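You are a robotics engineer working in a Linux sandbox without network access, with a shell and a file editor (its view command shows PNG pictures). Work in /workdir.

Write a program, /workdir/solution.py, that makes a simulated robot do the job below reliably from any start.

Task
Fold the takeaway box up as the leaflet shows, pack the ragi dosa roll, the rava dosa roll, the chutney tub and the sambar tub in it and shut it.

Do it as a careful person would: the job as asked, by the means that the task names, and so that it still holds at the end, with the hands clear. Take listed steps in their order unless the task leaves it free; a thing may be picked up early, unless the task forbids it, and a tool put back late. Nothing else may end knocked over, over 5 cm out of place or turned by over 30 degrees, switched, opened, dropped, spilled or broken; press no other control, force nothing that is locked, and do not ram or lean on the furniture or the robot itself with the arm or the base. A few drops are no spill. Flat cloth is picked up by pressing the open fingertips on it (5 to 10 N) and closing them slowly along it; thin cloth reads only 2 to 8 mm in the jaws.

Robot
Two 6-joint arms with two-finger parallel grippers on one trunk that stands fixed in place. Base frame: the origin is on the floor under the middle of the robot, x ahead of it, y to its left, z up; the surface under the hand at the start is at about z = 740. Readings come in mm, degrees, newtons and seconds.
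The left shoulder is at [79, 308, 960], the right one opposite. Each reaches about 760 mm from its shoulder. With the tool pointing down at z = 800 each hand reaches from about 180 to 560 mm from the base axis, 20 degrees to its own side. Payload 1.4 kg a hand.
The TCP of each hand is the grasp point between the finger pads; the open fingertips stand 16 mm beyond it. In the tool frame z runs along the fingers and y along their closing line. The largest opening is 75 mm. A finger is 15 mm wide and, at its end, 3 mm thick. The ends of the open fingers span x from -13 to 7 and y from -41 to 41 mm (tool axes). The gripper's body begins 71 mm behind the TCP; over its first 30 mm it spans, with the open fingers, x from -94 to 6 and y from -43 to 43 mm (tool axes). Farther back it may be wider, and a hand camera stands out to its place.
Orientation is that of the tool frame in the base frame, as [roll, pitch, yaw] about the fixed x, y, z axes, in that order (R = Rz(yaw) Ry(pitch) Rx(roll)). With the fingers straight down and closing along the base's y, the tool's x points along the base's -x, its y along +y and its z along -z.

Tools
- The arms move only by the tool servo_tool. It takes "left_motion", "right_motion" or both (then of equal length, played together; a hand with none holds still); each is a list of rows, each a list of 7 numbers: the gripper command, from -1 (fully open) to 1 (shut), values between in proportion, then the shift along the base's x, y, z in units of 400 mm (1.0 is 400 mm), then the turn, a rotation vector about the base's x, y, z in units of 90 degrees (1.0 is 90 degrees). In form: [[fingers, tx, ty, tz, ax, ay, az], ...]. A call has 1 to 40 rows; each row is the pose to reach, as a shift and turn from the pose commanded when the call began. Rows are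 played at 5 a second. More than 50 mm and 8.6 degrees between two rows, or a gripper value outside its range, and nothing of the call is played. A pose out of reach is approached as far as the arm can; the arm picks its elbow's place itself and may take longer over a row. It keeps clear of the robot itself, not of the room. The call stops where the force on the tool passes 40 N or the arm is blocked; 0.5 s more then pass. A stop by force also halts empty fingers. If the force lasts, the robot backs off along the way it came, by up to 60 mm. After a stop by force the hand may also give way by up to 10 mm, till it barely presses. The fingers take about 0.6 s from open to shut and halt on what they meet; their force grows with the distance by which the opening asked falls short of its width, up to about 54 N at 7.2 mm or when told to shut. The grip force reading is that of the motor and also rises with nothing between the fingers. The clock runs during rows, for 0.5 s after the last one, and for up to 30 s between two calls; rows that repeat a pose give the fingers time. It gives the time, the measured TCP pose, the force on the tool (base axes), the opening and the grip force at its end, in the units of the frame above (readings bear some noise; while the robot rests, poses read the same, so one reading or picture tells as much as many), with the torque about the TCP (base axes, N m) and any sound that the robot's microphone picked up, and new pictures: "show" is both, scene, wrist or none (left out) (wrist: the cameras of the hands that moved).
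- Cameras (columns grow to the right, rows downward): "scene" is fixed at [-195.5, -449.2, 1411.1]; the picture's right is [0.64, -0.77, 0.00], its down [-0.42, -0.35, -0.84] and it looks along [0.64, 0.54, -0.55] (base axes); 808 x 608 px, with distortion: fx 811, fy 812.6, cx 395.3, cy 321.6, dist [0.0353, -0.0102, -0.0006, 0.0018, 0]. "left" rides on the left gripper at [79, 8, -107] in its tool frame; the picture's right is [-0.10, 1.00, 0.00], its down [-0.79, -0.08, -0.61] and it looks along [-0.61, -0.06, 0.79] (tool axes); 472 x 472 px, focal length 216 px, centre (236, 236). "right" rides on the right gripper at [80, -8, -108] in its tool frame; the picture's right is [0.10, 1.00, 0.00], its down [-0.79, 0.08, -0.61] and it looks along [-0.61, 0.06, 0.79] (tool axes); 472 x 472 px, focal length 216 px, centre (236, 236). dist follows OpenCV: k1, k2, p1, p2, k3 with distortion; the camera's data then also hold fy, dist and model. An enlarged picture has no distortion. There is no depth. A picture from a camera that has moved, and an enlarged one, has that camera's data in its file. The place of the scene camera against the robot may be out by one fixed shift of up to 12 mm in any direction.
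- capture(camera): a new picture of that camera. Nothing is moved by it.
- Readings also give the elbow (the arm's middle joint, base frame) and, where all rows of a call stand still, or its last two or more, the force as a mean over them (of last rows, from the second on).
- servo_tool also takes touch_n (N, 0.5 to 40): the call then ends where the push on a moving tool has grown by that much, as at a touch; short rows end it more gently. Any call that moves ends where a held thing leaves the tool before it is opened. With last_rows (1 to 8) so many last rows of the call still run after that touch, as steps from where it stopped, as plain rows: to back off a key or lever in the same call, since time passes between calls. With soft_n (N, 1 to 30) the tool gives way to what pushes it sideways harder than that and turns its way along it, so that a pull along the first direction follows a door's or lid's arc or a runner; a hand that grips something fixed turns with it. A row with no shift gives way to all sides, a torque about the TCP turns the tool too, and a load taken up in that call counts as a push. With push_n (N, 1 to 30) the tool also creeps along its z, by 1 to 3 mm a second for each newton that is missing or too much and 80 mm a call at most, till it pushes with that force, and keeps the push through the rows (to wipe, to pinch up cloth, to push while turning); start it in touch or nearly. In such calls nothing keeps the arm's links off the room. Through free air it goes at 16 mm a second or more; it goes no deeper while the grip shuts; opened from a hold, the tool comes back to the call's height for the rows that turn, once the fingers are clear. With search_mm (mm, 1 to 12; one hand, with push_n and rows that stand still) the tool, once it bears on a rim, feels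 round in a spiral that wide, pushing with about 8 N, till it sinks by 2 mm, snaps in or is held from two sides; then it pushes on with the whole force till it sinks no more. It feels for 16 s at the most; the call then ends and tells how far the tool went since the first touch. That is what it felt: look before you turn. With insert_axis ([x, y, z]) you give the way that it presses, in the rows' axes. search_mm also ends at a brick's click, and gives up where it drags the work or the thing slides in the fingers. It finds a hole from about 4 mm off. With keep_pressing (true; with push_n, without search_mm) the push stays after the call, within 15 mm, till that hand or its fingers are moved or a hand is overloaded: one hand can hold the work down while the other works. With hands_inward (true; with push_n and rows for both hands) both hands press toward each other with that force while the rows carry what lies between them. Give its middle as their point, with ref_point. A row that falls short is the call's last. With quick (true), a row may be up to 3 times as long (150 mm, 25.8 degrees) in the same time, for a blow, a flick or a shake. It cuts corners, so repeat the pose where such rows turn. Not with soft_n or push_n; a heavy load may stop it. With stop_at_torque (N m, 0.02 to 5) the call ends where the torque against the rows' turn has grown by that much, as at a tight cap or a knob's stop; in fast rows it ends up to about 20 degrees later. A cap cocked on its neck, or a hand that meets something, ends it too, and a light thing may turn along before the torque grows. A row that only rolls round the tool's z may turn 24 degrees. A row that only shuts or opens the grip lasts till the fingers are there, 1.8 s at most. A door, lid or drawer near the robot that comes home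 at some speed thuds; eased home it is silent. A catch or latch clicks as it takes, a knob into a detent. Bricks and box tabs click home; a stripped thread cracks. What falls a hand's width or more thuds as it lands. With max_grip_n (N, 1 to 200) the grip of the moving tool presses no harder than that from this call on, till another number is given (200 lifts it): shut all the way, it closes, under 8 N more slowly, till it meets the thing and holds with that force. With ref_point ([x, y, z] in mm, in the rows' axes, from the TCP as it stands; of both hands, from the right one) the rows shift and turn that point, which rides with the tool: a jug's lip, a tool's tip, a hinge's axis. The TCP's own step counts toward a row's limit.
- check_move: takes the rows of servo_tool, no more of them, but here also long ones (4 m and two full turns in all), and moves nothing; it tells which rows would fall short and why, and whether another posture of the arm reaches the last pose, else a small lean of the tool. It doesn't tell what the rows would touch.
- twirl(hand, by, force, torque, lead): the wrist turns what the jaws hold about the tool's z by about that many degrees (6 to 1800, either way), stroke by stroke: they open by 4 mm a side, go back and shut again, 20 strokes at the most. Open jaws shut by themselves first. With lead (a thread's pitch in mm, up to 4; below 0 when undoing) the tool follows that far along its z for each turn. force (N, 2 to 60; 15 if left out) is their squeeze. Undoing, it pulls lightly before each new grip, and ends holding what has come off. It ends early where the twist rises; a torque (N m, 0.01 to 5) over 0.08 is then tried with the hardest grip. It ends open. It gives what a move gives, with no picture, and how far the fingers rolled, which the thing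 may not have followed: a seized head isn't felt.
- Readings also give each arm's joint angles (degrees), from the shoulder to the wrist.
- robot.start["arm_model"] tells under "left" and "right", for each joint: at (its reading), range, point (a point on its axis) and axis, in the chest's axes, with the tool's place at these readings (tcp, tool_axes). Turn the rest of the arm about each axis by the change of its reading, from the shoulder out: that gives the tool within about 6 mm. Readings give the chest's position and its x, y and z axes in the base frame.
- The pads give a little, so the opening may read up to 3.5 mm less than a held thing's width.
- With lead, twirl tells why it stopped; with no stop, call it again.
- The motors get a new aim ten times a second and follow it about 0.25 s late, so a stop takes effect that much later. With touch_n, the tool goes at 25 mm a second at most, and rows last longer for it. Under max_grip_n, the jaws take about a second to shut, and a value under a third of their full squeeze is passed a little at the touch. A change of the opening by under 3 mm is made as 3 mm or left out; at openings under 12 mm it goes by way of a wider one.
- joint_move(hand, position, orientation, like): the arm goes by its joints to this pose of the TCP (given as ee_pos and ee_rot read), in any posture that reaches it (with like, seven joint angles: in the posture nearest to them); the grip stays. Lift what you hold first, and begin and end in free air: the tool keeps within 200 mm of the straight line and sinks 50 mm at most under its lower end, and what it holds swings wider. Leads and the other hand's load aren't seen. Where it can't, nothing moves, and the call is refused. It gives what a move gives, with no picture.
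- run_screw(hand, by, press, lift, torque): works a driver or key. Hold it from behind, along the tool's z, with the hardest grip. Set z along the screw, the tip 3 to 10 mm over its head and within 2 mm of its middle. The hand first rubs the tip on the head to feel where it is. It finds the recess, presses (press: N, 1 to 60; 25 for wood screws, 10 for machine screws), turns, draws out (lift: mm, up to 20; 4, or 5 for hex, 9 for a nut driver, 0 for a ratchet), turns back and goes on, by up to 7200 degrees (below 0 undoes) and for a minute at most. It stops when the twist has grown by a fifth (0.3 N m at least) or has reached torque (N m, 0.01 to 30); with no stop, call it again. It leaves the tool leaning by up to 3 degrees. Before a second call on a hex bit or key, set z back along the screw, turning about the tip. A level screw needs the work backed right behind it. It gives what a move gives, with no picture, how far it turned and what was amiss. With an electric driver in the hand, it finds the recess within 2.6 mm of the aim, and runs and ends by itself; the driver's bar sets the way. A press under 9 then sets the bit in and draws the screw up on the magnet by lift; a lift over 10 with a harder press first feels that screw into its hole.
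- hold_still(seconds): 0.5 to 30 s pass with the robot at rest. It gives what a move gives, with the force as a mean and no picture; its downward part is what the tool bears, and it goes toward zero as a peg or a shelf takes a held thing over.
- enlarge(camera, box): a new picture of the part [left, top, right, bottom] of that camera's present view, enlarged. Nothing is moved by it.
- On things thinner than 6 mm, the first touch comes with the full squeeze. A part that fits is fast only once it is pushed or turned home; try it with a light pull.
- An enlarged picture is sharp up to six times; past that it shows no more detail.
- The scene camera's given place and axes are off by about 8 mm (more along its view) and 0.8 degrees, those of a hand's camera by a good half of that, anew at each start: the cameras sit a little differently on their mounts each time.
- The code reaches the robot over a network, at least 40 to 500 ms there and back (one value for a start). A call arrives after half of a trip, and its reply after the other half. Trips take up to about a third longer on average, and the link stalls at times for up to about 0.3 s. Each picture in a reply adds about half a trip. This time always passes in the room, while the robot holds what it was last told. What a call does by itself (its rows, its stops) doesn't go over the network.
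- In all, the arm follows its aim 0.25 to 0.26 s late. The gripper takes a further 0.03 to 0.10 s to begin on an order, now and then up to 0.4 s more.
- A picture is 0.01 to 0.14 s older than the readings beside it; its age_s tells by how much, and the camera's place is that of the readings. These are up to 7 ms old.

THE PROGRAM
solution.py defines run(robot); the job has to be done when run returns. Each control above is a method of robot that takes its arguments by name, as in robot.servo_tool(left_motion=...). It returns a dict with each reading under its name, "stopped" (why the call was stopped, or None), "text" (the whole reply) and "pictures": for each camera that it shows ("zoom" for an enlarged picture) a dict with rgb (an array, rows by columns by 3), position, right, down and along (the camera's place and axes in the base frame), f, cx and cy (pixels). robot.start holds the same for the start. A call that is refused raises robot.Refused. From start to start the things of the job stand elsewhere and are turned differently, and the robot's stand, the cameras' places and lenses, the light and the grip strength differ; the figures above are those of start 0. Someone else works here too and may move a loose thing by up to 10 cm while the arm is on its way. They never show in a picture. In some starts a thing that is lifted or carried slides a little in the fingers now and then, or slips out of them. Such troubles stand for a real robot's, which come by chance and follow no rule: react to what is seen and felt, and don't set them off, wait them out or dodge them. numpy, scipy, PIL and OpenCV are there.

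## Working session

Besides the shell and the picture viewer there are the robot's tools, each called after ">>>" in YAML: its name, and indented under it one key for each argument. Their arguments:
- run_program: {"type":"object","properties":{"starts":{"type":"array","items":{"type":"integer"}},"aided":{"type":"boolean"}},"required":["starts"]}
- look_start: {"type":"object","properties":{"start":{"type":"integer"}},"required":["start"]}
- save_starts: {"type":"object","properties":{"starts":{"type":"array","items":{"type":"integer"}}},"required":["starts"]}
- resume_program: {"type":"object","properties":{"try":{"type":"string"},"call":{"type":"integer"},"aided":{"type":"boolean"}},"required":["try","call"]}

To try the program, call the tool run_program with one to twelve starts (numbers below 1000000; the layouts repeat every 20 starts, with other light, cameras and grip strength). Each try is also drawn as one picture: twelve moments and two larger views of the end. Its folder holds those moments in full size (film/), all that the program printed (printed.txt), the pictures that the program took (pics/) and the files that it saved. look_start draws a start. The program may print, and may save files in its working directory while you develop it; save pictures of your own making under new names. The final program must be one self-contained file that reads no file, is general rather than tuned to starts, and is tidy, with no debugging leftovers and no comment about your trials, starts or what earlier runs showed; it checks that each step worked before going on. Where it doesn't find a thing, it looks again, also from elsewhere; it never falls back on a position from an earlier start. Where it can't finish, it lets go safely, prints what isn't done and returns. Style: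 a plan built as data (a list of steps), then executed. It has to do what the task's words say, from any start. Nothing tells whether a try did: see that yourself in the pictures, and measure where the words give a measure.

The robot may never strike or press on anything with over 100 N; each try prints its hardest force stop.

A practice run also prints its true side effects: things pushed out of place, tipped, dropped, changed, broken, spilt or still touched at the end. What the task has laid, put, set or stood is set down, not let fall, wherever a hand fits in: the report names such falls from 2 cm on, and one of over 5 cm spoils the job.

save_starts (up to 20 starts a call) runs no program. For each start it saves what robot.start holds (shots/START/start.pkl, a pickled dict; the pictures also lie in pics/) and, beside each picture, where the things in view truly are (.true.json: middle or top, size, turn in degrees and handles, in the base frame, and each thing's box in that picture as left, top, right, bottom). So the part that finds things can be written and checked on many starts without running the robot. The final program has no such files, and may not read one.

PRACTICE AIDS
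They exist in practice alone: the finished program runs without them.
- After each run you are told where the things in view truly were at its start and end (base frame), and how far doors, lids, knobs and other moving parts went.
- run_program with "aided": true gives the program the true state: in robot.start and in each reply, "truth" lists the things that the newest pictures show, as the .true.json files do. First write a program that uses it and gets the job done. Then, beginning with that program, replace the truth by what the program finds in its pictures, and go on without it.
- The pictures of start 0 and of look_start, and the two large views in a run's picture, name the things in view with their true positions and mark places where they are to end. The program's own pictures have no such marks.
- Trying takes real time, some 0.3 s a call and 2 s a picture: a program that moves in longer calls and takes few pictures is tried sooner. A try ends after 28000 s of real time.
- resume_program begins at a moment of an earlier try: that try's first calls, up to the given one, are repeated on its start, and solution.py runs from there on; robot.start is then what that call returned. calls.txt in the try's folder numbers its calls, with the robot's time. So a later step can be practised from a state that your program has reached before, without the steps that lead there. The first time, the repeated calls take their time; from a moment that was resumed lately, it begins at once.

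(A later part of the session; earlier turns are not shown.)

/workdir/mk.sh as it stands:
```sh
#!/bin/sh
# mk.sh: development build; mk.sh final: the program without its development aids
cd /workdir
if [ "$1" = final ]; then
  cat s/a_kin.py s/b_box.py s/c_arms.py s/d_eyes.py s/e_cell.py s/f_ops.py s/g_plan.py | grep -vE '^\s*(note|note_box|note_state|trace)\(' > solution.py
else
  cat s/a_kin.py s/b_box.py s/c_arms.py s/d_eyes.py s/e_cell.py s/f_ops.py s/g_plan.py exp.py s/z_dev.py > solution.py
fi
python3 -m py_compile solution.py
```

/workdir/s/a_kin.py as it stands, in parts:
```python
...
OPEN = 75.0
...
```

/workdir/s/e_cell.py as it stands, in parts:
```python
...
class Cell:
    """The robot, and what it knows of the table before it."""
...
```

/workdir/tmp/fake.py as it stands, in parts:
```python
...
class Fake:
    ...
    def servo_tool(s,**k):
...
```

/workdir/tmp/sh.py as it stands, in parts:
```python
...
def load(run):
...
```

```bash
cd /workdir; for r in runs/086_start1{00,04,12,15,18,22,23,27,29,33,37}; do echo "== $r"; grep -E -A1 "^\S+ \S+ (left|right) lid wing (left|right)" $r/detail.txt | grep -v "^--" | sed -E 's/ (fw|iw|wt|lbe|rbe|lfe|rfe|ls|rs)=[-0-9]+//g' | cut -c1-170; grep -oE "[lr]lw [0-9]+ \([0-9]+\)" $r/printed.txt | tr '\n' ' '; echo; done
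```

```text
== runs/086_start100
[530 t=950] right lid wing right {'bw': 60, 'l': 40, 'rlw': 14} {'bw': 72, 'l': 47, 'rlw': 94} 19 l=41 rlw=14
[532 t=956]   top 2 l=49 lf=-22 rlw=92
[561 t=1021] right lid wing right {'bw': 60, 'l': 38, 'rlw': 52} {'bw': 65, 'l': 41, 'rlw': 140} 21 l=40 lf=-8 rlw=53
[563 t=1028]   top 2 l=45 lf=-26 rlw=140
[592 t=1093] left lid wing left {'bw': 61, 'l': 38, 'llw': 11} {'bw': 75, 'l': 45, 'llw': 99} 15 llw=11 l=39 lf=-11
[594 t=1100]   top 2 llw=98 l=45 lf=-22
[623 t=1180] left lid wing left {'bw': 59, 'l': 40, 'llw': 54} {'bw': 64, 'l': 43, 'llw': 134} 20 llw=56 l=40 lf=-12
[625 t=1186]   top 2 llw=129 l=42 lf=-11
rlw 52 (50) rlw 78 (78) llw 54 (53) llw 72 (71) 
== runs/086_start104
[510 t=1039] left lid wing left {'bw': 58, 'l': 43, 'llw': -2} {'bw': 71, 'l': 49, 'llw': 86} 17 llw=-2 l=44
[512 t=1046]   top 2 llw=84 l=46 lf=-19
[533 t=1103] right lid wing right {'bw': 56, 'l': 43, 'rlw': 16} {'bw': 70, 'l': 50, 'rlw': 104} 14 l=40 lf=-7 rlw=15
[535 t=1111]   top 2 l=48 lf=-27 rlw=103
[564 t=1195] right lid wing right {'bw': 47, 'l': 32, 'rlw': 60} {'bw': 66, 'l': 41, 'rlw': 140} 17 l=35 lf=-12 rlw=60
[566 t=1203]   top 2 l=48 lf=-26 rlw=139
[595 t=1284] left lid wing left {'bw': 60, 'l': 43, 'llw': 50} {'bw': 64, 'l': 45, 'llw': 130} 20 llw=51 l=42 lf=-12
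[597 t=1292]   top 2 llw=129 l=45 lf=-12
llw 50 (46) rlw 60 (57) rlw 65 (78) llw 73 (72) 
== runs/086_start112
[455 t=878] right lid wing right {'bw': 45, 'l': 37, 'rlw': 14} {'bw': 62, 'l': 45, 'rlw': 134} 15 l=36 rlw=13
[457 t=887]   top 2 l=45 lf=-21 rlw=134
[486 t=956] left lid wing left {'bw': 60, 'l': 41, 'llw': 0} {'bw': 72, 'l': 47, 'llw': 80} 20 lf=-24
[488 t=963]   top 2 llw=79 l=44 lf=-22
[517 t=1030] left lid wing left {'bw': 60, 'l': 40, 'llw': 58} {'bw': 65, 'l': 42, 'llw': 138} 19 llw=57 l=41 lf=-9
[519 t=1037]   top 2 llw=136 l=41 lf=-26
rlw 76 (74) llw 44 (43) llw 76 (76) 
== runs/086_start115
[460 t=836] right lid wing right {'bw': 55, 'l': 36, 'rlw': 16} {'bw': 61, 'l': 39, 'rlw': 150} 18 l=32 lf=-2 rlw=15
[462 t=845]   top 3 l=31 lf=-24 rlw=139
[491 t=906] left lid wing left {'bw': 54, 'l': 33, 'llw': 14} {'bw': 60, 'l': 36, 'llw': 142} 17 llw=14 l=31 lf=-12
[493 t=916]   top 2 llw=143 l=34 lf=-19
rlw 77 (77) llw 79 (78) 
== runs/086_start118
[462 t=928] right lid wing right {'bw': 62, 'l': 41, 'rlw': -4} {'bw': 67, 'l': 44, 'rlw': 140} 18 l=45 rlw=-4
[464 t=938]   top 2 l=46 lf=-28 rlw=138
[493 t=1009] left lid wing left {'bw': 60, 'l': 40, 'llw': 11} {'bw': 66, 'l': 43, 'llw': 139} 16 llw=11 l=43 lf=-16
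[495 t=1018]   top 2 llw=135 l=43 lf=-26
rlw 78 (76) llw 75 (75) 
== runs/086_start122
[465 t=894] left lid wing left {'bw': 58, 'l': 41, 'llw': 12} {'bw': 73, 'l': 48, 'llw': 100} 16 llw=11 l=41
[467 t=902]   top 2 llw=97 l=50 lf=-22
[488 t=953] left lid wing left {'bw': 58, 'l': 39, 'llw': 68} {'bw': 64, 'l': 42, 'llw': 150} 16 llw=68 l=37 lf=-9
[490 t=960]   top 2 llw=147 l=38 lf=-24
[519 t=1038] right lid wing right {'bw': 57, 'l': 41, 'rlw': 14} {'bw': 62, 'l': 43, 'rlw': 142} 15 l=38 lf=-11 rlw=13
[521 t=1048]   top 2 l=39 lf=-28 rlw=140
llw 54 (53) llw 78 (82) rlw 77 (77) 
== runs/086_start123
[442 t=803] left lid wing left {'bw': 61, 'l': 43, 'llw': 10} {'bw': 71, 'l': 48, 'llw': 74} 24 llw=10 l=44
[444 t=809]   top 2 llw=73 l=45 lf=-16
[465 t=859] right lid wing right {'bw': 58, 'l': 43, 'rlw': 13} {'bw': 69, 'l': 49, 'rlw': 85} 18 l=43 lf=-4 rlw=12
[467 t=866]   top 2 l=51 lf=-15 rlw=83
[496 t=935] left lid wing left {'bw': 46, 'l': 35, 'llw': 54} {'bw': 63, 'l': 44, 'llw': 134} 17 llw=54 l=36 lf=-5
[498 t=942]   top 2 llw=133 l=44 lf=-15
[527 t=1008] right lid wing right {'bw': 47, 'l': 37, 'rlw': 59} {'bw': 65, 'l': 46, 'rlw': 139} 17 l=37 lf=-5 rlw=58
[529 t=1015]   top 2 l=47 lf=-21 rlw=137
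llw 41 (39) rlw 41 (45) llw 76 (74) rlw 77 (76) 
== runs/086_start127
[514 t=1075] left lid wing left {'bw': 44, 'l': 37, 'llw': 13} {'bw': 61, 'l': 46, 'llw': 133} 21 llw=12 l=32
[516 t=1084]   top 2 llw=132 l=41 lf=-14
[545 t=1158] right lid wing right {'bw': 56, 'l': 44, 'rlw': 13} {'bw': 69, 'l': 50, 'rlw': 93} 16 l=42 rlw=12
[547 t=1166]   top 2 l=47 lf=-19 rlw=92
[576 t=1255] right lid wing right {'bw': 57, 'l': 42, 'rlw': 65} {'bw': 63, 'l': 44, 'rlw': 145} 14 l=41 lf=-8 rlw=65
[578 t=1262]   top 2 l=38 lf=-26 rlw=142
llw 73 (73) rlw 51 (50) rlw 80 (80) 
== runs/086_start129
[469 t=927] right lid wing right {'bw': 58, 'l': 42, 'rlw': 16} {'bw': 63, 'l': 44, 'rlw': 136} 16 l=39 rlw=15
[471 t=936]   top 2 l=41 lf=-16 rlw=135
[500 t=1009] left lid wing left {'bw': 59, 'l': 38, 'llw': 12} {'bw': 64, 'l': 41, 'llw': 140} 17 llw=12 l=41 lf=-5
[502 t=1018]   top 2 llw=139 l=43 lf=-29
rlw 77 (74) llw 76 (77) 
== runs/086_start133
[503 t=857] right lid wing right {'bw': 58, 'l': 41, 'rlw': 13} {'bw': 71, 'l': 48, 'rlw': 93} 19 l=40 lf=-2 rlw=12
[505 t=863]   top 2 l=45 lf=-22 rlw=93
[534 t=925] right lid wing right {'bw': 56, 'l': 40, 'rlw': 52} {'bw': 62, 'l': 43, 'rlw': 140} 20 l=40 lf=-8 rlw=52
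[536 t=932]   top 2 l=42 lf=-23 rlw=137
[565 t=1009] left lid wing left {'bw': 57, 'l': 42, 'llw': 13} {'bw': 62, 'l': 44, 'llw': 141} 18 llw=12 l=39 lf=-10
[567 t=1018]   top 2 llw=137 l=40 lf=-27
rlw 52 (50) rlw 77 (76) llw 76 (75) 
== runs/086_start137
[476 t=930] right lid wing right {'bw': 58, 'l': 43, 'rlw': -3} {'bw': 71, 'l': 49, 'rlw': 85} 17 l=45 rlw=-3
[478 t=938]   top 2 l=49 lf=-15 rlw=84
[507 t=1006] right lid wing right {'bw': 43, 'l': 35, 'rlw': 46} {'bw': 61, 'l': 44, 'rlw': 142} 19 l=35 rlw=46
[509 t=1014]   top 2 l=44 lf=-18 rlw=141
[538 t=1086] left lid wing left {'bw': 59, 'l': 42, 'llw': 14} {'bw': 71, 'l': 48, 'llw': 86} 18 llw=13 l=44 lf=-6
[540 t=1093]   top 2 llw=84 l=47 lf=-16
[569 t=1185] left lid wing left {'bw': 57, 'l': 42, 'llw': 41} {'bw': 62, 'l': 45, 'llw': 137} 19 llw=43 l=42 lf=-6
[571 t=1193]   top 2 llw=137 l=45 lf=-25
rlw 46 (45) rlw 79 (78) llw 41 (45) llw 76 (76) 
```

```bash
cd /workdir; cat tmp/mkexp.sh; cat tmp/dry.sh; python3 - <<'E'
import pickle,glob
for f in sorted(glob.glob('runs/08[56]_start*/log.pkl')):
    L=pickle.load(open(f,'rb')); o=[]
    for i,(rows,r) in enumerate(L):
        for h in rows:
            w=rows[h][-1][2]
            if 25<w<27.5 and i and h in L[i-1][0] and abs(L[i-1][0][h][-1][2]-34)<0.1:
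                o.append(f"{len(rows[h])}rows dt={r['t']-L[i-1][1]['t']:.1f} w={r[h+'_width']:.1f} g={r[h+'_finger_force']:.1f} dup={L[i+1][1]['t']==r['t']}")
    print(f[5:-8],' | '.join(o))
E
```

```text
#!/bin/sh
# mkexp.sh RUN CALL FIRST_STEP [N_STEPS] : exp.py that goes on from a saved state
cat > /workdir/exp.py <<E


def run(robot):
    cell = Cell(robot)
    restore(cell, [s for n, _, s in pickle.load(open("/workdir/runs/$1/states.pkl", "rb")) if n == $2][0])
    try:
        index = $3
        while index < min(len(PLAN), $3 + ${4:-99}):
            index = carry_out(cell, index)
    except Trouble as trouble:
        print("stopped", trouble)
        cell.retreat()
E
/workdir/mk.sh
#!/bin/bash
# dry.sh N... : dry runs on two cores
cd /workdir; export OMP_NUM_THREADS=1 OPENBLAS_NUM_THREADS=1
printf "%s\n" "$@" | xargs -P2 -I{} sh -c 'python3 tmp/fake.py {} > tmp/dry{}.txt 2>&1'
for i in "$@"; do grep -v "^peak" tmp/dry$i.txt | sed 's/ *LOW MARGIN \(.\)[a-z]* \(-[0-9]*\) \[[^]]*\]//g; s/Not done:.*//; s/The box is folded, packed and shut./OK/' | tr '\n' ' ' | cut -c1-650; echo; done
085_start100 8rows dt=2.3 w=27.8 g=3.2 dup=False | 8rows dt=2.6 w=27.8 g=3.7 dup=False
085_start101 8rows dt=2.4 w=27.9 g=3.2 dup=False | 8rows dt=2.4 w=27.9 g=3.7 dup=False
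085_start104 3rows dt=3.9 w=26.0 g=0.4 dup=True | 8rows dt=2.6 w=26.6 g=0.4 dup=False | 8rows dt=2.6 w=26.6 g=0.1 dup=False | 8rows dt=2.8 w=26.9 g=0.1 dup=False | 8rows dt=2.7 w=26.6 g=0.0 dup=False | 8rows dt=2.6 w=26.6 g=0.0 dup=False | 8rows dt=2.9 w=24.1 g=0.5 dup=False
085_start105 8rows dt=2.7 w=28.0 g=2.7 dup=False | 8rows dt=2.7 w=28.0 g=3.4 dup=False
085_start106 8rows dt=2.7 w=27.6 g=3.7 dup=False | 8rows dt=2.6 w=26.9 g=4.6 dup=False
085_start107 8rows dt=2.2 w=27.6 g=3.2 dup=False | 8rows dt=2.4 w=27.6 g=3.5 dup=False
085_start110 8rows dt=2.8 w=28.0 g=3.8 dup=False | 8rows dt=2.6 w=27.2 g=4.1 dup=False | 8rows dt=2.7 w=28.0 g=3.3 dup=False
085_start112 
085_start114 8rows dt=2.5 w=27.2 g=3.5 dup=False | 8rows dt=2.5 w=28.0 g=3.3 dup=False
085_start115 8rows dt=2.6 w=27.7 g=3.5 dup=False | 8rows dt=2.6 w=27.6 g=3.9 dup=False
085_start117 8rows dt=2.6 w=28.0 g=3.2 dup=False | 4rows dt=2.8 w=25.8 g=3.5 dup=True | 3rows dt=2.7 w=25.6 g=6.6 dup=True
085_start118 
086_start100 6rows dt=3.0 w=26.9 g=3.8 dup=True | 8rows dt=2.6 w=27.8 g=3.8 dup=False
086_start104 5rows dt=4.0 w=26.9 g=4.9 dup=True | 8rows dt=2.9 w=27.7 g=3.5 dup=False
086_start112 8rows dt=2.5 w=27.4 g=3.9 dup=False | 8rows dt=2.6 w=27.6 g=3.8 dup=False
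086_start115 4rows dt=3.0 w=27.0 g=4.2 dup=True | 5rows dt=3.1 w=27.4 g=0.2 dup=True
086_start118 6rows dt=3.6 w=26.7 g=4.2 dup=True | 8rows dt=2.7 w=27.6 g=3.7 dup=False
086_start122 8rows dt=2.5 w=27.9 g=2.8 dup=False | 8rows dt=2.5 w=27.9 g=3.0 dup=False
086_start123 8rows dt=2.5 w=27.9 g=3.0 dup=False | 8rows dt=2.7 w=27.9 g=2.9 dup=False
086_start127 8rows dt=2.9 w=27.7 g=2.5 dup=False | 8rows dt=2.7 w=27.7 g=3.1 dup=False | 8rows dt=2.7 w=27.4 g=3.6 dup=False
086_start129 8rows dt=2.7 w=27.6 g=4.0 dup=False | 4rows dt=3.1 w=26.8 g=4.6 dup=True
086_start133 8rows dt=2.6 w=27.7 g=2.5 dup=False | 5rows dt=3.3 w=27.0 g=5.0 dup=True
086_start137 8rows dt=2.8 w=27.8 g=3.5 dup=False | 5rows dt=3.2 w=26.7 g=5.7 dup=True
086_start139 
```

```bash
cd /workdir; cat > exp.py <<'E'


def run(robot):
    cell = Cell(robot)
    def go(w, n, **k):
        r = robot.servo_tool(right_motion=[[1 - 2 * w / OPEN, 0, 0, 0, 0, 0, 0]] * n, **k)
        print(f"{r['t']:.1f} ask {w} {k} -> {r['right_width']:.1f} {r['right_finger_force']:.1f} {(r['stopped'] or '')[:140]}")
        return r
    r = go(27.2, 8, max_grip_n=4.5)
    if r["stopped"]:
        print(r["text"][:900])
        r = robot.hold_still(seconds=1)
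        print(r["right_width"], r["right_finger_force"])
        go(27.2, 5, max_grip_n=4.5)
    for i in range(8):
        go(34, 3, max_grip_n=200)
        go(27.2, 8, max_grip_n=4.5)
E
./mk.sh
```

```text
(no output)
```

>>> resume_program:
  try: "086_start115"
  call: 556
  aided: true

```text
start 115: the program ran to its end; ended at 1084 s after 19 calls; force stops 0; side effects: parcel roll broken; picture: runs/087_start115/film.png
truly, at the start (base frame, mm): takeaway box middle [303.0, 106.0, 741.0], turned -169.0 degrees; ragi dosa roll middle [453.0, -520.0, 756.0], turned 41.0 degrees; takeaway box inside top [303.0, 104.0, 743.0], turned -169.0 degrees; rava dosa roll middle [500.0, -482.0, 756.0], turned 38.0 degrees; chutney tub middle [419.0, 357.0, 754.0], turned 10.0 degrees; sambar tub middle [637.0, 362.0, 754.0], turned -13.0 degrees; takeaway box lid middle [350.0, -130.0, 741.0], turned to 0.0 degrees (shut 90.0, open 0.0); takeaway box lid flap middle [372.0, -242.0, 741.0], turned to 0.0 degrees (shut 90.0, open 0.0); takeaway box left side middle [419.0, 129.0, 741.0], turned to 0.0 degrees (shut 90.0, open 0.0); takeaway box left front ear middle [394.0, 249.0, 741.0], turned to -0.0 degrees (shut 90.0, open 0.0); takeaway box front wall middle [279.0, 227.0, 741.0], turned to -0.0 degrees (shut 90.0, open 0.0); takeaway box right lid wing middle [245.0, -155.0, 741.0], turned to 0.0 degrees (shut 90.0, open 0.0); takeaway box wall top middle [273.0, 256.0, 741.0], turned to -0.0 degrees (shut 90.0, open 0.0); takeaway box left lid wing middle [457.0, -113.0, 741.0], turned to 0.0 degrees (shut 90.0, open 0.0); takeaway box inner wall middle [267.0, 285.0, 741.0], turned to -0.0 degrees (shut 90.0, open 0.0); takeaway box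 back wall middle [327.0, -15.0, 741.0], turned to -0.0 degrees (shut 90.0, open 0.0)
truly, at the end (base frame, mm): takeaway box middle [363.0, 1.0, 741.0], turned -82.0 degrees; takeaway box inside top [364.0, 1.0, 743.0], turned -82.0 degrees; rava dosa roll middle [501.0, -481.0, 756.0], turned 37.0 degrees; chutney tub middle [418.0, 357.0, 754.0], turned 10.0 degrees; steel dosa platter middle [477.0, -501.0, 744.0], turned 39.0 degrees; takeaway box left side middle [350.0, 91.0, 768.0], turned to 90.3 degrees (shut 90.0, open 0.0); takeaway box left lid wing middle [489.0, 111.0, 876.0], turned to 78.4 degrees (shut 90.0, open 0.0); takeaway box left front ear middle [261.0, 49.0, 768.0], turned to 89.6 degrees (shut 90.0, open 0.0); takeaway box left back ear middle [448.0, 75.0, 768.0], turned to 87.1 degrees (shut 90.0, open 0.0); takeaway box right side middle [376.0, -90.0, 768.0], turned to 89.7 degrees (shut 90.0, open 0.0); takeaway box right lid wing middle [515.0, -70.0, 876.0], turned to 76.5 degrees (shut 90.0, open 0.0); takeaway box wall top middle [270.0, -13.0, 794.0], turned to 90.8 degrees (shut 90.0, open 0.0); takeaway box inner wall middle [274.0, -12.0, 768.0], turned to 88.4 degrees (shut 90.0, open 0.0); takeaway box front wall middle [267.0, -13.0, 768.0], turned to 89.5 degrees (shut 90.0, open 0.0); takeaway box right back ear middle [464.0, -48.0, 768.0], turned to 89.4 degrees (shut 90.0, open 0.0); takeaway box lid middle [521.0, 23.0, 867.0], turned to 28.8 degrees (shut 90.0, open 0.0)
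truly, parts that move: takeaway box lid turns from 90 (shut) to 0 (open) degrees: 0 at the start, -1.5 to 64.4 on the way, 28.8 at the end; takeaway box lid flap turns from 90 (shut) to 0 (open) degrees: 0 at the start, -27.9 to 119.4 on the way, 64.9 at the end; takeaway box left side turns from 90 (shut) to 0 (open) degrees: 0 at the start, 0 to 160.6 on the way, 90.3 at the end; takeaway box left front ear turns from 90 (shut) to 0 (open) degrees: -0 at the start, -71.6 to 159.6 on the way, 89.6 at the end; takeaway box front wall turns from 90 (shut) to 0 (open) degrees: -0 at the start, -0 to 90.5 on the way, 89.5 at the end; takeaway box right lid wing turns from 90 (shut) to 0 (open) degrees: 0 at the start, 0 to 138.9 on the way, 76.5 at the end; takeaway box wall top turns from 90 (shut) to 0 (open) degrees: -0 at the start, -0.1 to 97.8 on the way, 90.8 at the end; takeaway box left lid wing turns from 90 (shut) to 0 (open) degrees: 0 at the start, 0 to 143 on the way, 78.4 at the end
1049.7 ask 27.2 {'max_grip_n': 4.5} -> 23.4 6.0 stopped in row 4 (right hand): the held thing left the tool; the commanded pose is now the measured one
t: 1049.7
left_ee_pos: [296.7, 398.6, 913.8]
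left_ee_rot: [-179.5, 0.8, 176.7]
left_wrist_force: [0.5, 0.4, -0.2]
left_mean force: [-0.12, -0.65, -0.32]
left_ft_torque: [0.0, 0.0, 0.0]
left_width: 75.0
left_finger_force: 0.1
left_joint angles: [-19.3, 6.8, 0.0, 112.5, 60.1, 89.2, -22.6]
left_elbow: [107.8, 317.0, 1221.9]
right_ee_pos: [505.6, -481.8, 771.3]
right_ee_rot: [-165.8, 12.1, 130.3]
right_wrist_force: [-0.7, -0.5, 0.0]
right_mean force: [1.5, -0.25, 0.72]
right_ft_torque: [0.09, -0.03, 0.01]
right_width: 23.4
right_finger_force: 6.0
right_joint angles: [-18.6, 65.5, 0.0, 51.5, 60.2, 108.4, 32.2]
right_elbow: [306.8, -383.1, 1070.0]
right joints allow a turn about the tool's z of: [80.0, -150.0]
chest position: [0.0, 0.0, 960.0]
chest axes: [[1.0, 0.0, 0.0], [0.0, 1.0, 0.0], [0.0, 0.0, 1.0]]
stopped in row 4 (right hand): the held thing left the tool; the commanded pose is now t
27.4 0.1
1053.0 ask 27.2 {'max_grip_n': 4.5} -> 27.4 0.0 
1054.2 ask 34 {'max_grip_n': 200} -> 34.4 0.1 
1056.7 ask 27.2 {'max_grip_n': 4.5} -> 27.4 0.1 
1057.9 ask 34 {'max_grip_n': 200} -> 34.4 0.1 
1060.3 ask 27.2 {'max_grip_n': 4.5} -> 27.4 0.0 
1061.8 ask 34 {'max_grip_n': 200} -> 34.4 0.0 
1064.2 ask 27.2 {'max_grip_n': 4.5} -> 27.4 0.2 
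1065.7 ask 34 {'max_grip_n': 200} -> 34.4 0.1 
1068.1 ask 27.2 {'max_grip_n': 4.5} -> 27.4 0.0 
1069.5 ask 34 {'max_grip_n': 200} -> 34.4 0.0 
1072.0 ask 27.2 {'max_grip_n': 4.5} -> 27.4 0.1 
1073.2 ask 34 {'max_grip_n': 200} -> 34.4 0.1 
1075.7 ask 27.2 {'max_grip_n': 4.5} -> 27.4 0.1 
1077.3 ask 34 {'max_grip_n': 200} -> 34.4 0.0 
1079.7 ask 27.2 {'max_grip_n': 4.5} -> 27.4 0.1 
1081.2 ask 34 {'max_grip_n': 200} -> 34.4 0.1 
1083.6 ask 27.2 {'max_grip_n': 4.5} -> 27.4 0.0
```

```bash
cd /workdir; cat > exp.py <<'E'


def run(robot):
    cell = Cell(robot)
    def go(w, n, **k):
        r = robot.servo_tool(right_motion=[[1 - 2 * w / OPEN, 0, 0, 0, 0, 0, 0]] * n, **k)
        return f"{r['right_width']:.1f}/{r['right_finger_force']:.1f}" + ("!" if r["stopped"] else "")
    for ask in (27.2, 26.2):
        for i in range(20):
            print(go(ask, 4, max_grip_n=200), end=" ")
            go(34, 2)
        print()
E
./mk.sh
```

```text
(no output)
```

>>> resume_program:
  try: "086_start115"
  call: 556
  aided: true

```text
start 115: the program ran to its end; ended at 1148 s after 80 calls; force stops 0; side effects: none; picture: runs/088_start115/film.png
truly, at the start (base frame, mm): takeaway box middle [303.0, 106.0, 741.0], turned -169.0 degrees; ragi dosa roll middle [453.0, -520.0, 756.0], turned 41.0 degrees; takeaway box inside top [303.0, 104.0, 743.0], turned -169.0 degrees; rava dosa roll middle [500.0, -482.0, 756.0], turned 38.0 degrees; chutney tub middle [419.0, 357.0, 754.0], turned 10.0 degrees; sambar tub middle [637.0, 362.0, 754.0], turned -13.0 degrees; takeaway box lid middle [350.0, -130.0, 741.0], turned to 0.0 degrees (shut 90.0, open 0.0); takeaway box lid flap middle [372.0, -242.0, 741.0], turned to 0.0 degrees (shut 90.0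, open 0.0); takeaway box left side middle [419.0, 129.0, 741.0], turned to 0.0 degrees (shut 90.0, open 0.0); takeaway box left front ear middle [394.0, 249.0, 741.0], turned to -0.0 degrees (shut 90.0, open 0.0); takeaway box front wall middle [279.0, 227.0, 741.0], turned to -0.0 degrees (shut 90.0, open 0.0); takeaway box right lid wing middle [245.0, -155.0, 741.0], turned to 0.0 degrees (shut 90.0, open 0.0); takeaway box wall top middle [273.0, 256.0, 741.0], turned to -0.0 degrees (shut 90.0, open 0.0); takeaway box left lid wing middle [457.0, -113.0, 741.0], turned to 0.0 degrees (shut 90.0, open 0.0); takeaway box inner wall middle [267.0, 285.0, 741.0], turned to -0.0 degrees (shut 90.0, open 0.0); takeaway box back wall middle [327.0, -15.0, 741.0], turned to -0.0 degrees (shut 90.0, open 0.0)
truly, at the end (base frame, mm): takeaway box middle [363.0, 1.0, 741.0], turned -82.0 degrees; ragi dosa roll middle [372.0, -53.0, 755.0], turned 98.0 degrees; rava dosa roll middle [500.0, -483.0, 756.0], turned 38.0 degrees; chutney tub middle [418.0, 357.0, 754.0], turned 10.0 degrees; sambar tub middle [637.0, 362.0, 754.0], turned -13.0 degrees; steel dosa platter middle [477.0, -501.0, 744.0], turned 39.0 degrees; takeaway box left side middle [350.0, 91.0, 768.0], turned to 90.3 degrees (shut 90.0, open 0.0); takeaway box left lid wing middle [489.0, 111.0, 876.0], turned to 78.4 degrees (shut 90.0, open 0.0); takeaway box left back ear middle [448.0, 75.0, 768.0], turned to 87.1 degrees (shut 90.0, open 0.0); takeaway box right side middle [376.0, -90.0, 768.0], turned to 89.7 degrees (shut 90.0, open 0.0); takeaway box right lid wing middle [515.0, -70.0, 876.0], turned to 76.5 degrees (shut 90.0, open 0.0); takeaway box wall top middle [270.0, -13.0, 794.0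], turned to 90.8 degrees (shut 90.0, open 0.0); takeaway box front wall middle [267.0, -13.0, 768.0], turned to 89.5 degrees (shut 90.0, open 0.0); takeaway box right back ear middle [464.0, -48.0, 768.0], turned to 89.4 degrees (shut 90.0, open 0.0); takeaway box lid middle [521.0, 23.0, 867.0], turned to 28.8 degrees (shut 90.0, open 0.0); takeaway box lid flap middle [530.0, 25.0, 969.0], turned to 64.9 degrees (shut 90.0, open 0.0)
truly, parts that move: takeaway box lid turns from 90 (shut) to 0 (open) degrees: 0 at the start, 0 to 28.8 on the way, 28.8 at the end; takeaway box lid flap turns from 90 (shut) to 0 (open) degrees: 0 at the start, 0 to 64.9 on the way, 64.9 at the end; takeaway box left side turns from 90 (shut) to 0 (open) degrees: 0 at the start, 0 to 90.3 on the way, 90.3 at the end; takeaway box left front ear turns from 90 (shut) to 0 (open) degrees: -0 at the start, -0 to -0 on the way, -0 at the end; takeaway box front wall turns from 90 (shut) to 0 (open) degrees: -0 at the start, -0 to 89.5 on the way, 89.5 at the end; takeaway box right lid wing turns from 90 (shut) to 0 (open) degrees: 0 at the start, 0 to 76.5 on the way, 76.5 at the end; takeaway box wall top turns from 90 (shut) to 0 (open) degrees: -0 at the start, -0 to 90.8 on the way, 90.8 at the end; takeaway box left lid wing turns from 90 (shut) to 0 (open) degrees: 0 at the start, 0 to 78.4 on the way, 78.4 at the end
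27.7/3.2 26.2/5.5! 27.0/4.2! 27.6/3.5 25.5/5.2! 27.2/3.2! 27.6/2.8 27.2/3.9! 27.6/2.8 26.4/4.5! 26.4/3.4! 26.2/4.1! 27.0/3.8! 27.6/2.5 27.0/3.5! 27.6/2.8 26.4/3.8! 26.2/4.5! 27.2/3.6! 27.6/2.2 
26.0/4.6! 26.8/3.9 26.4/3.9 24.7/6.2! 26.2/3.4! 24.9/5.1! 26.4/3.1 25.5/4.5! 25.8/3.8! 26.4/3.5 24.9/5.3! 26.4/3.1 26.0/4.0! 26.6/3.7 25.5/4.4! 25.8/4.2! 26.4/3.5 25.5/4.1! 25.5/4.6! 26.0/3.7!
```

```bash
cd /workdir; cat > exp.py <<'E'


def run(robot):
    cell = Cell(robot)
    def go(w, n, **k):
        r = robot.servo_tool(right_motion=[[1 - 2 * w / OPEN, 0, 0, 0, 0, 0, 0]] * n, **k)
        return f"{r['right_width']:.1f}/{r['right_finger_force']:.1f}" + ("!" if r["stopped"] else "")
    for ask, grip, n in ((27.4, 200, 60), (27.4, 4.5, 30)):
        for i in range(n):
            a = go(ask + 3.15, 3, max_grip_n=grip)
            print(a + ">" if i < 4 else "", go(ask, 4), end=" ", sep="")
            go(34, 2, max_grip_n=200)
        print()
E
./mk.sh
```

```text
(no output)
```

>>> resume_program:
  try: "086_start115"
  call: 556
  aided: false

```text
start 115: the program ran to its end; ended at 1398 s after 270 calls; force stops 0; side effects: parcel roll broken; picture: runs/089_start115/film.png
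truly, at the start (base frame, mm): takeaway box middle [303.0, 106.0, 741.0], turned -169.0 degrees; ragi dosa roll middle [453.0, -520.0, 756.0], turned 41.0 degrees; takeaway box inside top [303.0, 104.0, 743.0], turned -169.0 degrees; rava dosa roll middle [500.0, -482.0, 756.0], turned 38.0 degrees; chutney tub middle [419.0, 357.0, 754.0], turned 10.0 degrees; sambar tub middle [637.0, 362.0, 754.0], turned -13.0 degrees; takeaway box lid middle [350.0, -130.0, 741.0], turned to 0.0 degrees (shut 90.0, open 0.0); takeaway box lid flap middle [372.0, -242.0, 741.0], turned to 0.0 degrees (shut 90.0, open 0.0); takeaway box left side middle [419.0, 129.0, 741.0], turned to 0.0 degrees (shut 90.0, open 0.0); takeaway box left front ear middle [394.0, 249.0, 741.0], turned to -0.0 degrees (shut 90.0, open 0.0); takeaway box front wall middle [279.0, 227.0, 741.0], turned to -0.0 degrees (shut 90.0, open 0.0); takeaway box right lid wing middle [245.0, -155.0, 741.0], turned to 0.0 degrees (shut 90.0, open 0.0); takeaway box wall top middle [273.0, 256.0, 741.0], turned to -0.0 degrees (shut 90.0, open 0.0); takeaway box left lid wing middle [457.0, -113.0, 741.0], turned to 0.0 degrees (shut 90.0, open 0.0); takeaway box inner wall middle [267.0, 285.0, 741.0], turned to -0.0 degrees (shut 90.0, open 0.0); takeaway box back wall middle [327.0, -15.0, 741.0], turned to -0.0 degrees (shut 90.0, open 0.0)
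truly, at the end (base frame, mm): takeaway box middle [363.0, 1.0, 741.0], turned -82.0 degrees; ragi dosa roll middle [372.0, -53.0, 755.0], turned 98.0 degrees; rava dosa roll middle [500.0, -481.0, 756.0], turned 38.0 degrees; chutney tub middle [418.0, 357.0, 754.0], turned 10.0 degrees; sambar tub middle [637.0, 362.0, 754.0], turned -13.0 degrees; steel dosa platter middle [477.0, -501.0, 744.0], turned 39.0 degrees; takeaway box left side middle [350.0, 91.0, 768.0], turned to 90.3 degrees (shut 90.0, open 0.0); takeaway box left lid wing middle [489.0, 111.0, 876.0], turned to 78.4 degrees (shut 90.0, open 0.0); takeaway box left back ear middle [448.0, 75.0, 768.0], turned to 87.1 degrees (shut 90.0, open 0.0); takeaway box right side middle [376.0, -90.0, 768.0], turned to 89.7 degrees (shut 90.0, open 0.0); takeaway box right lid wing middle [515.0, -70.0, 876.0], turned to 76.5 degrees (shut 90.0, open 0.0); takeaway box wall top middle [270.0, -13.0, 794.0], turned to 90.8 degrees (shut 90.0, open 0.0); takeaway box front wall middle [267.0, -13.0, 768.0], turned to 89.5 degrees (shut 90.0, open 0.0); takeaway box right back ear middle [464.0, -48.0, 768.0], turned to 89.4 degrees (shut 90.0, open 0.0); takeaway box lid middle [521.0, 23.0, 867.0], turned to 28.8 degrees (shut 90.0, open 0.0); takeaway box lid flap middle [530.0, 25.0, 969.0], turned to 64.9 degrees (shut 90.0, open 0.0)
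truly, parts that move: takeaway box lid turns from 90 (shut) to 0 (open) degrees: 0 at the start, 0 to 28.8 on the way, 28.8 at the end; takeaway box lid flap turns from 90 (shut) to 0 (open) degrees: 0 at the start, 0 to 64.9 on the way, 64.9 at the end; takeaway box left side turns from 90 (shut) to 0 (open) degrees: 0 at the start, 0 to 90.3 on the way, 90.3 at the end; takeaway box left front ear turns from 90 (shut) to 0 (open) degrees: -0 at the start, -0 to -0 on the way, -0 at the end; takeaway box front wall turns from 90 (shut) to 0 (open) degrees: -0 at the start, -0 to 89.5 on the way, 89.5 at the end; takeaway box right lid wing turns from 90 (shut) to 0 (open) degrees: 0 at the start, 0 to 76.5 on the way, 76.5 at the end; takeaway box wall top turns from 90 (shut) to 0 (open) degrees: -0 at the start, -0 to 90.8 on the way, 90.8 at the end; takeaway box left lid wing turns from 90 (shut) to 0 (open) degrees: 0 at the start, 0 to 78.4 on the way, 78.4 at the end
29.4/1.8>27.2/3.9! 30.4/0.6>26.4/4.9 30.6/1.0>26.4/5.1 30.6/1.0>27.0/0.1 27.0/0.1 27.0/0.0 27.0/0.0 27.0/0.1 27.0/0.2 27.0/0.1 27.0/0.1 27.0/0.0 27.0/0.0 27.0/0.1 27.0/0.1 27.0/0.1 27.0/0.1 27.0/0.2 27.0/0.0 27.0/0.0 27.0/0.0 27.0/0.2 27.0/0.0 27.0/0.0 27.0/0.1 27.0/0.1 27.0/0.1 27.0/0.1 27.0/0.1 27.0/0.0 27.0/0.1 27.0/0.1 27.0/0.0 27.0/0.1 27.0/0.0 27.0/0.2 27.0/0.2 27.0/0.0 27.0/0.1 27.0/0.2 27.0/0.1 27.0/0.0 27.0/0.0 27.0/0.1 27.0/0.1 27.0/0.1 27.0/0.0 27.0/0.1 27.0/0.0 27.0/0.1 27.0/0.0 27.0/0.0 27.0/0.0 27.0/0.1 27.0/0.2 27.0/0.1 27.0/0.1 27.0/0.1 27.0/0.1 27.0/0.1 
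30.0/0.1>27.0/0.0 30.0/0.0>26.0/0.2 31.0/0.0>27.9/0.1 30.0/0.0>26.0/0.0 26.0/0.1 26.0/0.1 27.2/0.1 27.2/0.1 28.1/0.2 26.0/0.1 26.0/0.0 26.0/0.1 26.0/0.0 27.2/0.1 26.0/0.0 26.0/0.0 26.0/0.1 26.0/0.0 27.2/0.1 26.0/0.0 26.0/0.1 26.0/0.1 27.2/0.1 26.0/0.1 26.0/0.1 26.0/0.0 26.0/0.1 26.0/0.1 26.0/0.0 26.0/0.0
```

```bash
cd /workdir; cat > tmp/gripexp.py <<'E'


def run(robot):
    cell = Cell(robot)
    def go(w, n, dz=0, **k):
        r = robot.servo_tool(right_motion=[[1 - 2 * w / OPEN, 0, 0, dz / 400 * (i < n - 1 or n == 1), 0, 0, 0] for i in range(n)], **k)
        return r
    z0 = 30.0
    stops = 0
    for i in range(N):
        ask = z0 - 2.8
        r = STRATEGY(go, ask)
        stops += bool(r["stopped"])
        r = robot.hold_still(seconds=0.8)
        w, f = r["right_width"], r["right_finger_force"]
        if i < 6: print(f"{w:.1f}/{f:.1f}", end=" ")
        z = w + f / 1.55
        if f < 1 or z < z0 - 0.7:
            if f < 1:
                print(f"[{i}: crushed from {z0:.1f}, stops {stops}]"); return
            print(f"[{i}: {z0:.1f}->{z:.1f}]", end=" "); z0 = z + 0.2
        if z0 < 23: break
        go(ask + BACK, 2, max_grip_n=200)
    print("done", i, stops)
E
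cp tmp/gripexp.py exp.py; cat >> exp.py <<'E'
N, BACK = 150, 20
STRATEGY = lambda go, ask: go(ask, 4, max_grip_n=200)
E
./mk.sh
```

```text
(no output)
```

>>> resume_program:
  try: "086_start115"
  call: 556

```text
start 115: the program ran to its end; ended at 1247 s after 149 calls; force stops 0; side effects: parcel roll broken; picture: runs/090_start115/film.png
truly, at the start (base frame, mm): takeaway box middle [303.0, 106.0, 741.0], turned -169.0 degrees; ragi dosa roll middle [453.0, -520.0, 756.0], turned 41.0 degrees; takeaway box inside top [303.0, 104.0, 743.0], turned -169.0 degrees; rava dosa roll middle [500.0, -482.0, 756.0], turned 38.0 degrees; chutney tub middle [419.0, 357.0, 754.0], turned 10.0 degrees; sambar tub middle [637.0, 362.0, 754.0], turned -13.0 degrees; takeaway box lid middle [350.0, -130.0, 741.0], turned to 0.0 degrees (shut 90.0, open 0.0); takeaway box lid flap middle [372.0, -242.0, 741.0], turned to 0.0 degrees (shut 90.0, open 0.0); takeaway box left side middle [419.0, 129.0, 741.0], turned to 0.0 degrees (shut 90.0, open 0.0); takeaway box left front ear middle [394.0, 249.0, 741.0], turned to -0.0 degrees (shut 90.0, open 0.0); takeaway box front wall middle [279.0, 227.0, 741.0], turned to -0.0 degrees (shut 90.0, open 0.0); takeaway box right lid wing middle [245.0, -155.0, 741.0], turned to 0.0 degrees (shut 90.0, open 0.0); takeaway box wall top middle [273.0, 256.0, 741.0], turned to -0.0 degrees (shut 90.0, open 0.0); takeaway box left lid wing middle [457.0, -113.0, 741.0], turned to 0.0 degrees (shut 90.0, open 0.0); takeaway box inner wall middle [267.0, 285.0, 741.0], turned to -0.0 degrees (shut 90.0, open 0.0); takeaway box back wall middle [327.0, -15.0, 741.0], turned to -0.0 degrees (shut 90.0, open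 0.0)
truly, at the end (base frame, mm): takeaway box middle [363.0, 1.0, 741.0], turned -82.0 degrees; ragi dosa roll middle [372.0, -53.0, 755.0], turned 98.0 degrees; rava dosa roll middle [501.0, -484.0, 756.0], turned 37.0 degrees; chutney tub middle [418.0, 357.0, 754.0], turned 10.0 degrees; sambar tub middle [637.0, 362.0, 754.0], turned -13.0 degrees; steel dosa platter middle [477.0, -501.0, 744.0], turned 39.0 degrees; takeaway box left side middle [350.0, 91.0, 768.0], turned to 90.3 degrees (shut 90.0, open 0.0); takeaway box left lid wing middle [489.0, 111.0, 876.0], turned to 78.4 degrees (shut 90.0, open 0.0); takeaway box left back ear middle [448.0, 75.0, 768.0], turned to 87.1 degrees (shut 90.0, open 0.0); takeaway box right side middle [376.0, -90.0, 768.0], turned to 89.7 degrees (shut 90.0, open 0.0); takeaway box right lid wing middle [515.0, -70.0, 876.0], turned to 76.5 degrees (shut 90.0, open 0.0); takeaway box wall top middle [270.0, -13.0, 794.0], turned to 90.8 degrees (shut 90.0, open 0.0); takeaway box front wall middle [267.0, -13.0, 768.0], turned to 89.5 degrees (shut 90.0, open 0.0); takeaway box right back ear middle [464.0, -48.0, 768.0], turned to 89.4 degrees (shut 90.0, open 0.0); takeaway box lid middle [521.0, 23.0, 867.0], turned to 28.8 degrees (shut 90.0, open 0.0); takeaway box lid flap middle [530.0, 25.0, 969.0], turned to 64.9 degrees (shut 90.0, open 0.0)
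truly, parts that move: takeaway box lid turns from 90 (shut) to 0 (open) degrees: 0 at the start, 0 to 28.8 on the way, 28.8 at the end; takeaway box lid flap turns from 90 (shut) to 0 (open) degrees: 0 at the start, 0 to 64.9 on the way, 64.9 at the end; takeaway box left side turns from 90 (shut) to 0 (open) degrees: 0 at the start, 0 to 90.3 on the way, 90.3 at the end; takeaway box left front ear turns from 90 (shut) to 0 (open) degrees: -0 at the start, -0 to -0 on the way, -0 at the end; takeaway box front wall turns from 90 (shut) to 0 (open) degrees: -0 at the start, -0 to 89.5 on the way, 89.5 at the end; takeaway box right lid wing turns from 90 (shut) to 0 (open) degrees: 0 at the start, 0 to 76.5 on the way, 76.5 at the end; takeaway box wall top turns from 90 (shut) to 0 (open) degrees: -0 at the start, -0 to 90.8 on the way, 90.8 at the end; takeaway box left lid wing turns from 90 (shut) to 0 (open) degrees: 0 at the start, 0 to 78.4 on the way, 78.4 at the end
27.6/3.9 26.2/5.2 25.8/5.8 27.6/3.5 26.2/5.3 26.0/5.4 [14: 30.0->29.1] [38: 29.3->28.1] [45: 28.3->27.5] [49: crushed from 27.7, stops 34]
```

```bash
cd /workdir; cat > exp.py <<'E'


def run(robot):
    cell = Cell(robot)
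    def go(w, n, **k):
        return robot.servo_tool(right_motion=[[1 - 2 * w / OPEN, 0, 0, 0, 0, 0, 0]] * n, **k)
    show = lambda r: f"{r['right_width']:.1f}/{r['right_finger_force']:.1f}" + ("!" if r["stopped"] else "")
    for grip, ask in ((1, 27.2), (2, 27.2), (3, 27.2), (1, 0), (2, 0), (3, 0)):
        print(grip, ask, end=": ")
        for i in range(7):
            t = go(36, 2, max_grip_n=200)["t"]
            r = go(ask, 1, max_grip_n=grip)
            print(f"({r['t'] - t:.1f}s){show(r)}>{show(robot.hold_still(seconds=0.5))}>{show(robot.hold_still(seconds=1.5))}", end=" ")
        print()
E
./mk.sh
```

```text
(no output)
```

>>> resume_program:
  try: "086_start115"
  call: 556

```text
start 115: the program ran to its end; ended at 1289 s after 168 calls; force stops 0; side effects: parcel roll is still touched; picture: runs/091_start115/film.png
truly, at the start (base frame, mm): takeaway box middle [303.0, 106.0, 741.0], turned -169.0 degrees; ragi dosa roll middle [453.0, -520.0, 756.0], turned 41.0 degrees; takeaway box inside top [303.0, 104.0, 743.0], turned -169.0 degrees; rava dosa roll middle [500.0, -482.0, 756.0], turned 38.0 degrees; chutney tub middle [419.0, 357.0, 754.0], turned 10.0 degrees; sambar tub middle [637.0, 362.0, 754.0], turned -13.0 degrees; takeaway box lid middle [350.0, -130.0, 741.0], turned to 0.0 degrees (shut 90.0, open 0.0); takeaway box lid flap middle [372.0, -242.0, 741.0], turned to 0.0 degrees (shut 90.0, open 0.0); takeaway box left side middle [419.0, 129.0, 741.0], turned to 0.0 degrees (shut 90.0, open 0.0); takeaway box left front ear middle [394.0, 249.0, 741.0], turned to -0.0 degrees (shut 90.0, open 0.0); takeaway box front wall middle [279.0, 227.0, 741.0], turned to -0.0 degrees (shut 90.0, open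 0.0); takeaway box right lid wing middle [245.0, -155.0, 741.0], turned to 0.0 degrees (shut 90.0, open 0.0); takeaway box wall top middle [273.0, 256.0, 741.0], turned to -0.0 degrees (shut 90.0, open 0.0); takeaway box left lid wing middle [457.0, -113.0, 741.0], turned to 0.0 degrees (shut 90.0, open 0.0); takeaway box inner wall middle [267.0, 285.0, 741.0], turned to -0.0 degrees (shut 90.0, open 0.0); takeaway box back wall middle [327.0, -15.0, 741.0], turned to -0.0 degrees (shut 90.0, open 0.0)
truly, at the end (base frame, mm): takeaway box middle [363.0, 1.0, 741.0], turned -82.0 degrees; ragi dosa roll middle [372.0, -53.0, 755.0], turned 98.0 degrees; rava dosa roll middle [501.0, -482.0, 757.0], turned 38.0 degrees; chutney tub middle [418.0, 357.0, 754.0], turned 10.0 degrees; sambar tub middle [637.0, 362.0, 754.0], turned -13.0 degrees; steel dosa platter middle [477.0, -501.0, 744.0], turned 39.0 degrees; takeaway box left side middle [350.0, 91.0, 768.0], turned to 90.3 degrees (shut 90.0, open 0.0); takeaway box left lid wing middle [489.0, 111.0, 876.0], turned to 78.4 degrees (shut 90.0, open 0.0); takeaway box left back ear middle [448.0, 75.0, 768.0], turned to 87.1 degrees (shut 90.0, open 0.0); takeaway box right side middle [376.0, -90.0, 768.0], turned to 89.7 degrees (shut 90.0, open 0.0); takeaway box right lid wing middle [515.0, -70.0, 876.0], turned to 76.5 degrees (shut 90.0, open 0.0); takeaway box wall top middle [270.0, -13.0, 794.0], turned to 90.8 degrees (shut 90.0, open 0.0); takeaway box right back ear middle [464.0, -48.0, 768.0], turned to 89.4 degrees (shut 90.0, open 0.0); takeaway box front wall middle [267.0, -13.0, 768.0], turned to 89.5 degrees (shut 90.0, open 0.0); takeaway box lid middle [521.0, 23.0, 867.0], turned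 to 28.8 degrees (shut 90.0, open 0.0); takeaway box lid flap middle [530.0, 25.0, 969.0], turned to 64.9 degrees (shut 90.0, open 0.0)
truly, parts that move: takeaway box lid turns from 90 (shut) to 0 (open) degrees: 0 at the start, 0 to 28.8 on the way, 28.8 at the end; takeaway box lid flap turns from 90 (shut) to 0 (open) degrees: 0 at the start, 0 to 64.9 on the way, 64.9 at the end; takeaway box left side turns from 90 (shut) to 0 (open) degrees: 0 at the start, 0 to 90.3 on the way, 90.3 at the end; takeaway box left front ear turns from 90 (shut) to 0 (open) degrees: -0 at the start, -0 to -0 on the way, -0 at the end; takeaway box front wall turns from 90 (shut) to 0 (open) degrees: -0 at the start, -0 to 89.5 on the way, 89.5 at the end; takeaway box right lid wing turns from 90 (shut) to 0 (open) degrees: 0 at the start, 0 to 76.5 on the way, 76.5 at the end; takeaway box wall top turns from 90 (shut) to 0 (open) degrees: -0 at the start, -0 to 90.8 on the way, 90.8 at the end; takeaway box left lid wing turns from 90 (shut) to 0 (open) degrees: 0 at the start, 0 to 78.4 on the way, 78.4 at the end
1 27.2: (1.2s)30.2/0.2>30.2/2.0>30.2/1.0 (1.1s)28.9/3.1>28.7/2.9>28.7/2.2 (1.0s)28.9/4.7>28.3/2.6>28.3/3.1 (1.1s)28.9/2.5>28.9/2.4>28.9/2.1 (1.2s)30.0/1.3>30.0/1.8>30.0/1.6 (1.2s)30.2/1.4>30.2/1.1>30.2/1.1 (1.1s)28.7/2.6>28.7/2.2>28.7/2.5 
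2 27.2: (1.1s)30.0/1.2>26.0/5.1>26.0/5.5 (1.2s)29.4/1.4>29.4/1.6>29.4/1.4 (1.2s)27.7/10.3>26.4/4.8>26.4/4.8 (1.1s)28.1/8.1>26.6/4.8>26.6/4.7 (1.2s)27.0/6.5>26.6/4.5>26.6/4.5 (1.6s)28.1/2.7>28.1/2.3>28.1/2.6 (1.0s)29.1/8.7>27.0/4.1>27.0/4.3 
3 27.2: (1.5s)27.0/3.7!>27.0/3.8>27.0/3.9 (1.5s)26.2/5.0!>26.2/5.5>26.2/5.8 (1.2s)26.8/5.9>26.4/5.4>26.4/5.0 (1.5s)26.4/4.9!>26.4/5.4>26.4/4.8 (1.2s)27.0/6.0>26.4/4.7>26.4/4.8 (1.2s)28.1/2.7>28.1/2.9>28.1/2.9 (1.6s)26.2/5.1!>26.2/5.0>26.2/4.9 
1 0: (1.3s)30.6/0.7>30.6/0.7>30.6/0.6 (1.2s)29.6/1.1>29.6/1.7>29.6/1.5 (1.1s)28.3/3.1>28.1/2.5>28.1/2.6 (1.2s)29.4/1.4>29.4/1.6>29.4/1.7 (1.1s)28.1/2.9>28.1/2.0>28.1/2.6 (1.2s)29.4/1.4>29.4/1.8>29.4/1.6 (1.2s)29.6/1.8>29.6/1.6>29.6/1.1 
2 0: (1.0s)28.3/11.4>26.8/4.6>26.8/4.5 (1.0s)28.1/2.1>28.1/3.2>28.1/2.6 (1.2s)27.2/4.0>27.2/3.8>27.2/3.2 (1.2s)29.4/1.4>29.4/1.3>29.4/1.6 (1.8s)26.0/5.4>26.2/5.1>26.0/5.1 (1.2s)29.4/1.1>29.4/1.4>29.4/1.1 (1.2s)27.7/5.6>27.4/3.6>27.4/3.9 
3 0: (1.2s)26.6/5.5>26.4/4.9>26.4/4.9 (1.3s)26.6/5.9>26.4/4.7>26.4/5.3 (1.4s)27.2/3.2>27.4/3.9>27.4/3.5 (1.2s)27.2/4.5>27.2/4.1>27.2/3.7 (1.3s)26.4/6.1>26.2/5.5>26.2/4.5 (1.3s)26.6/6.0>26.4/4.8>26.4/5.4 (1.3s)26.6/5.4>26.4/4.8>26.4/4.6
```

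```bash
cd /workdir; cat > exp.py <<'E'


def run(robot):
    cell = Cell(robot)
    def go(w, n, **k):
        return robot.servo_tool(right_motion=[[1 - 2 * w / OPEN, 0, 0, 0, 0, 0, 0]] * n, **k)
    for grip, ask, n in ((1, 27.2, 220), (1.4, 27.2, 160)):
        out = []
        for i in range(n):
            go(34, 2, max_grip_n=200)
            r = go(ask, 6, max_grip_n=grip)
            if r["stopped"]: r = go(ask, 3)
            out.append((r["right_width"], r["right_finger_force"]))
            if out[-1][0] < 25.5 or out[-1][0] + out[-1][1] / 1.55 < 28.3: print("cycle", i, out[-1])
            if out[-1][1] < 0.4 and out[-1][0] < 28: return
        w, f = np.array(out).T
        print(grip, "w", np.percentile(w, [0, 1, 5, 25, 50, 75, 95, 100]), "f", np.percentile(f, [0, 5, 25, 50, 75, 95, 100]), "zero", [round(float(np.mean(c)), 1) for c in np.array_split((w + f / 1.55)[f > 1.5], 8)])
E
./mk.sh
```

```text
(no output)
```

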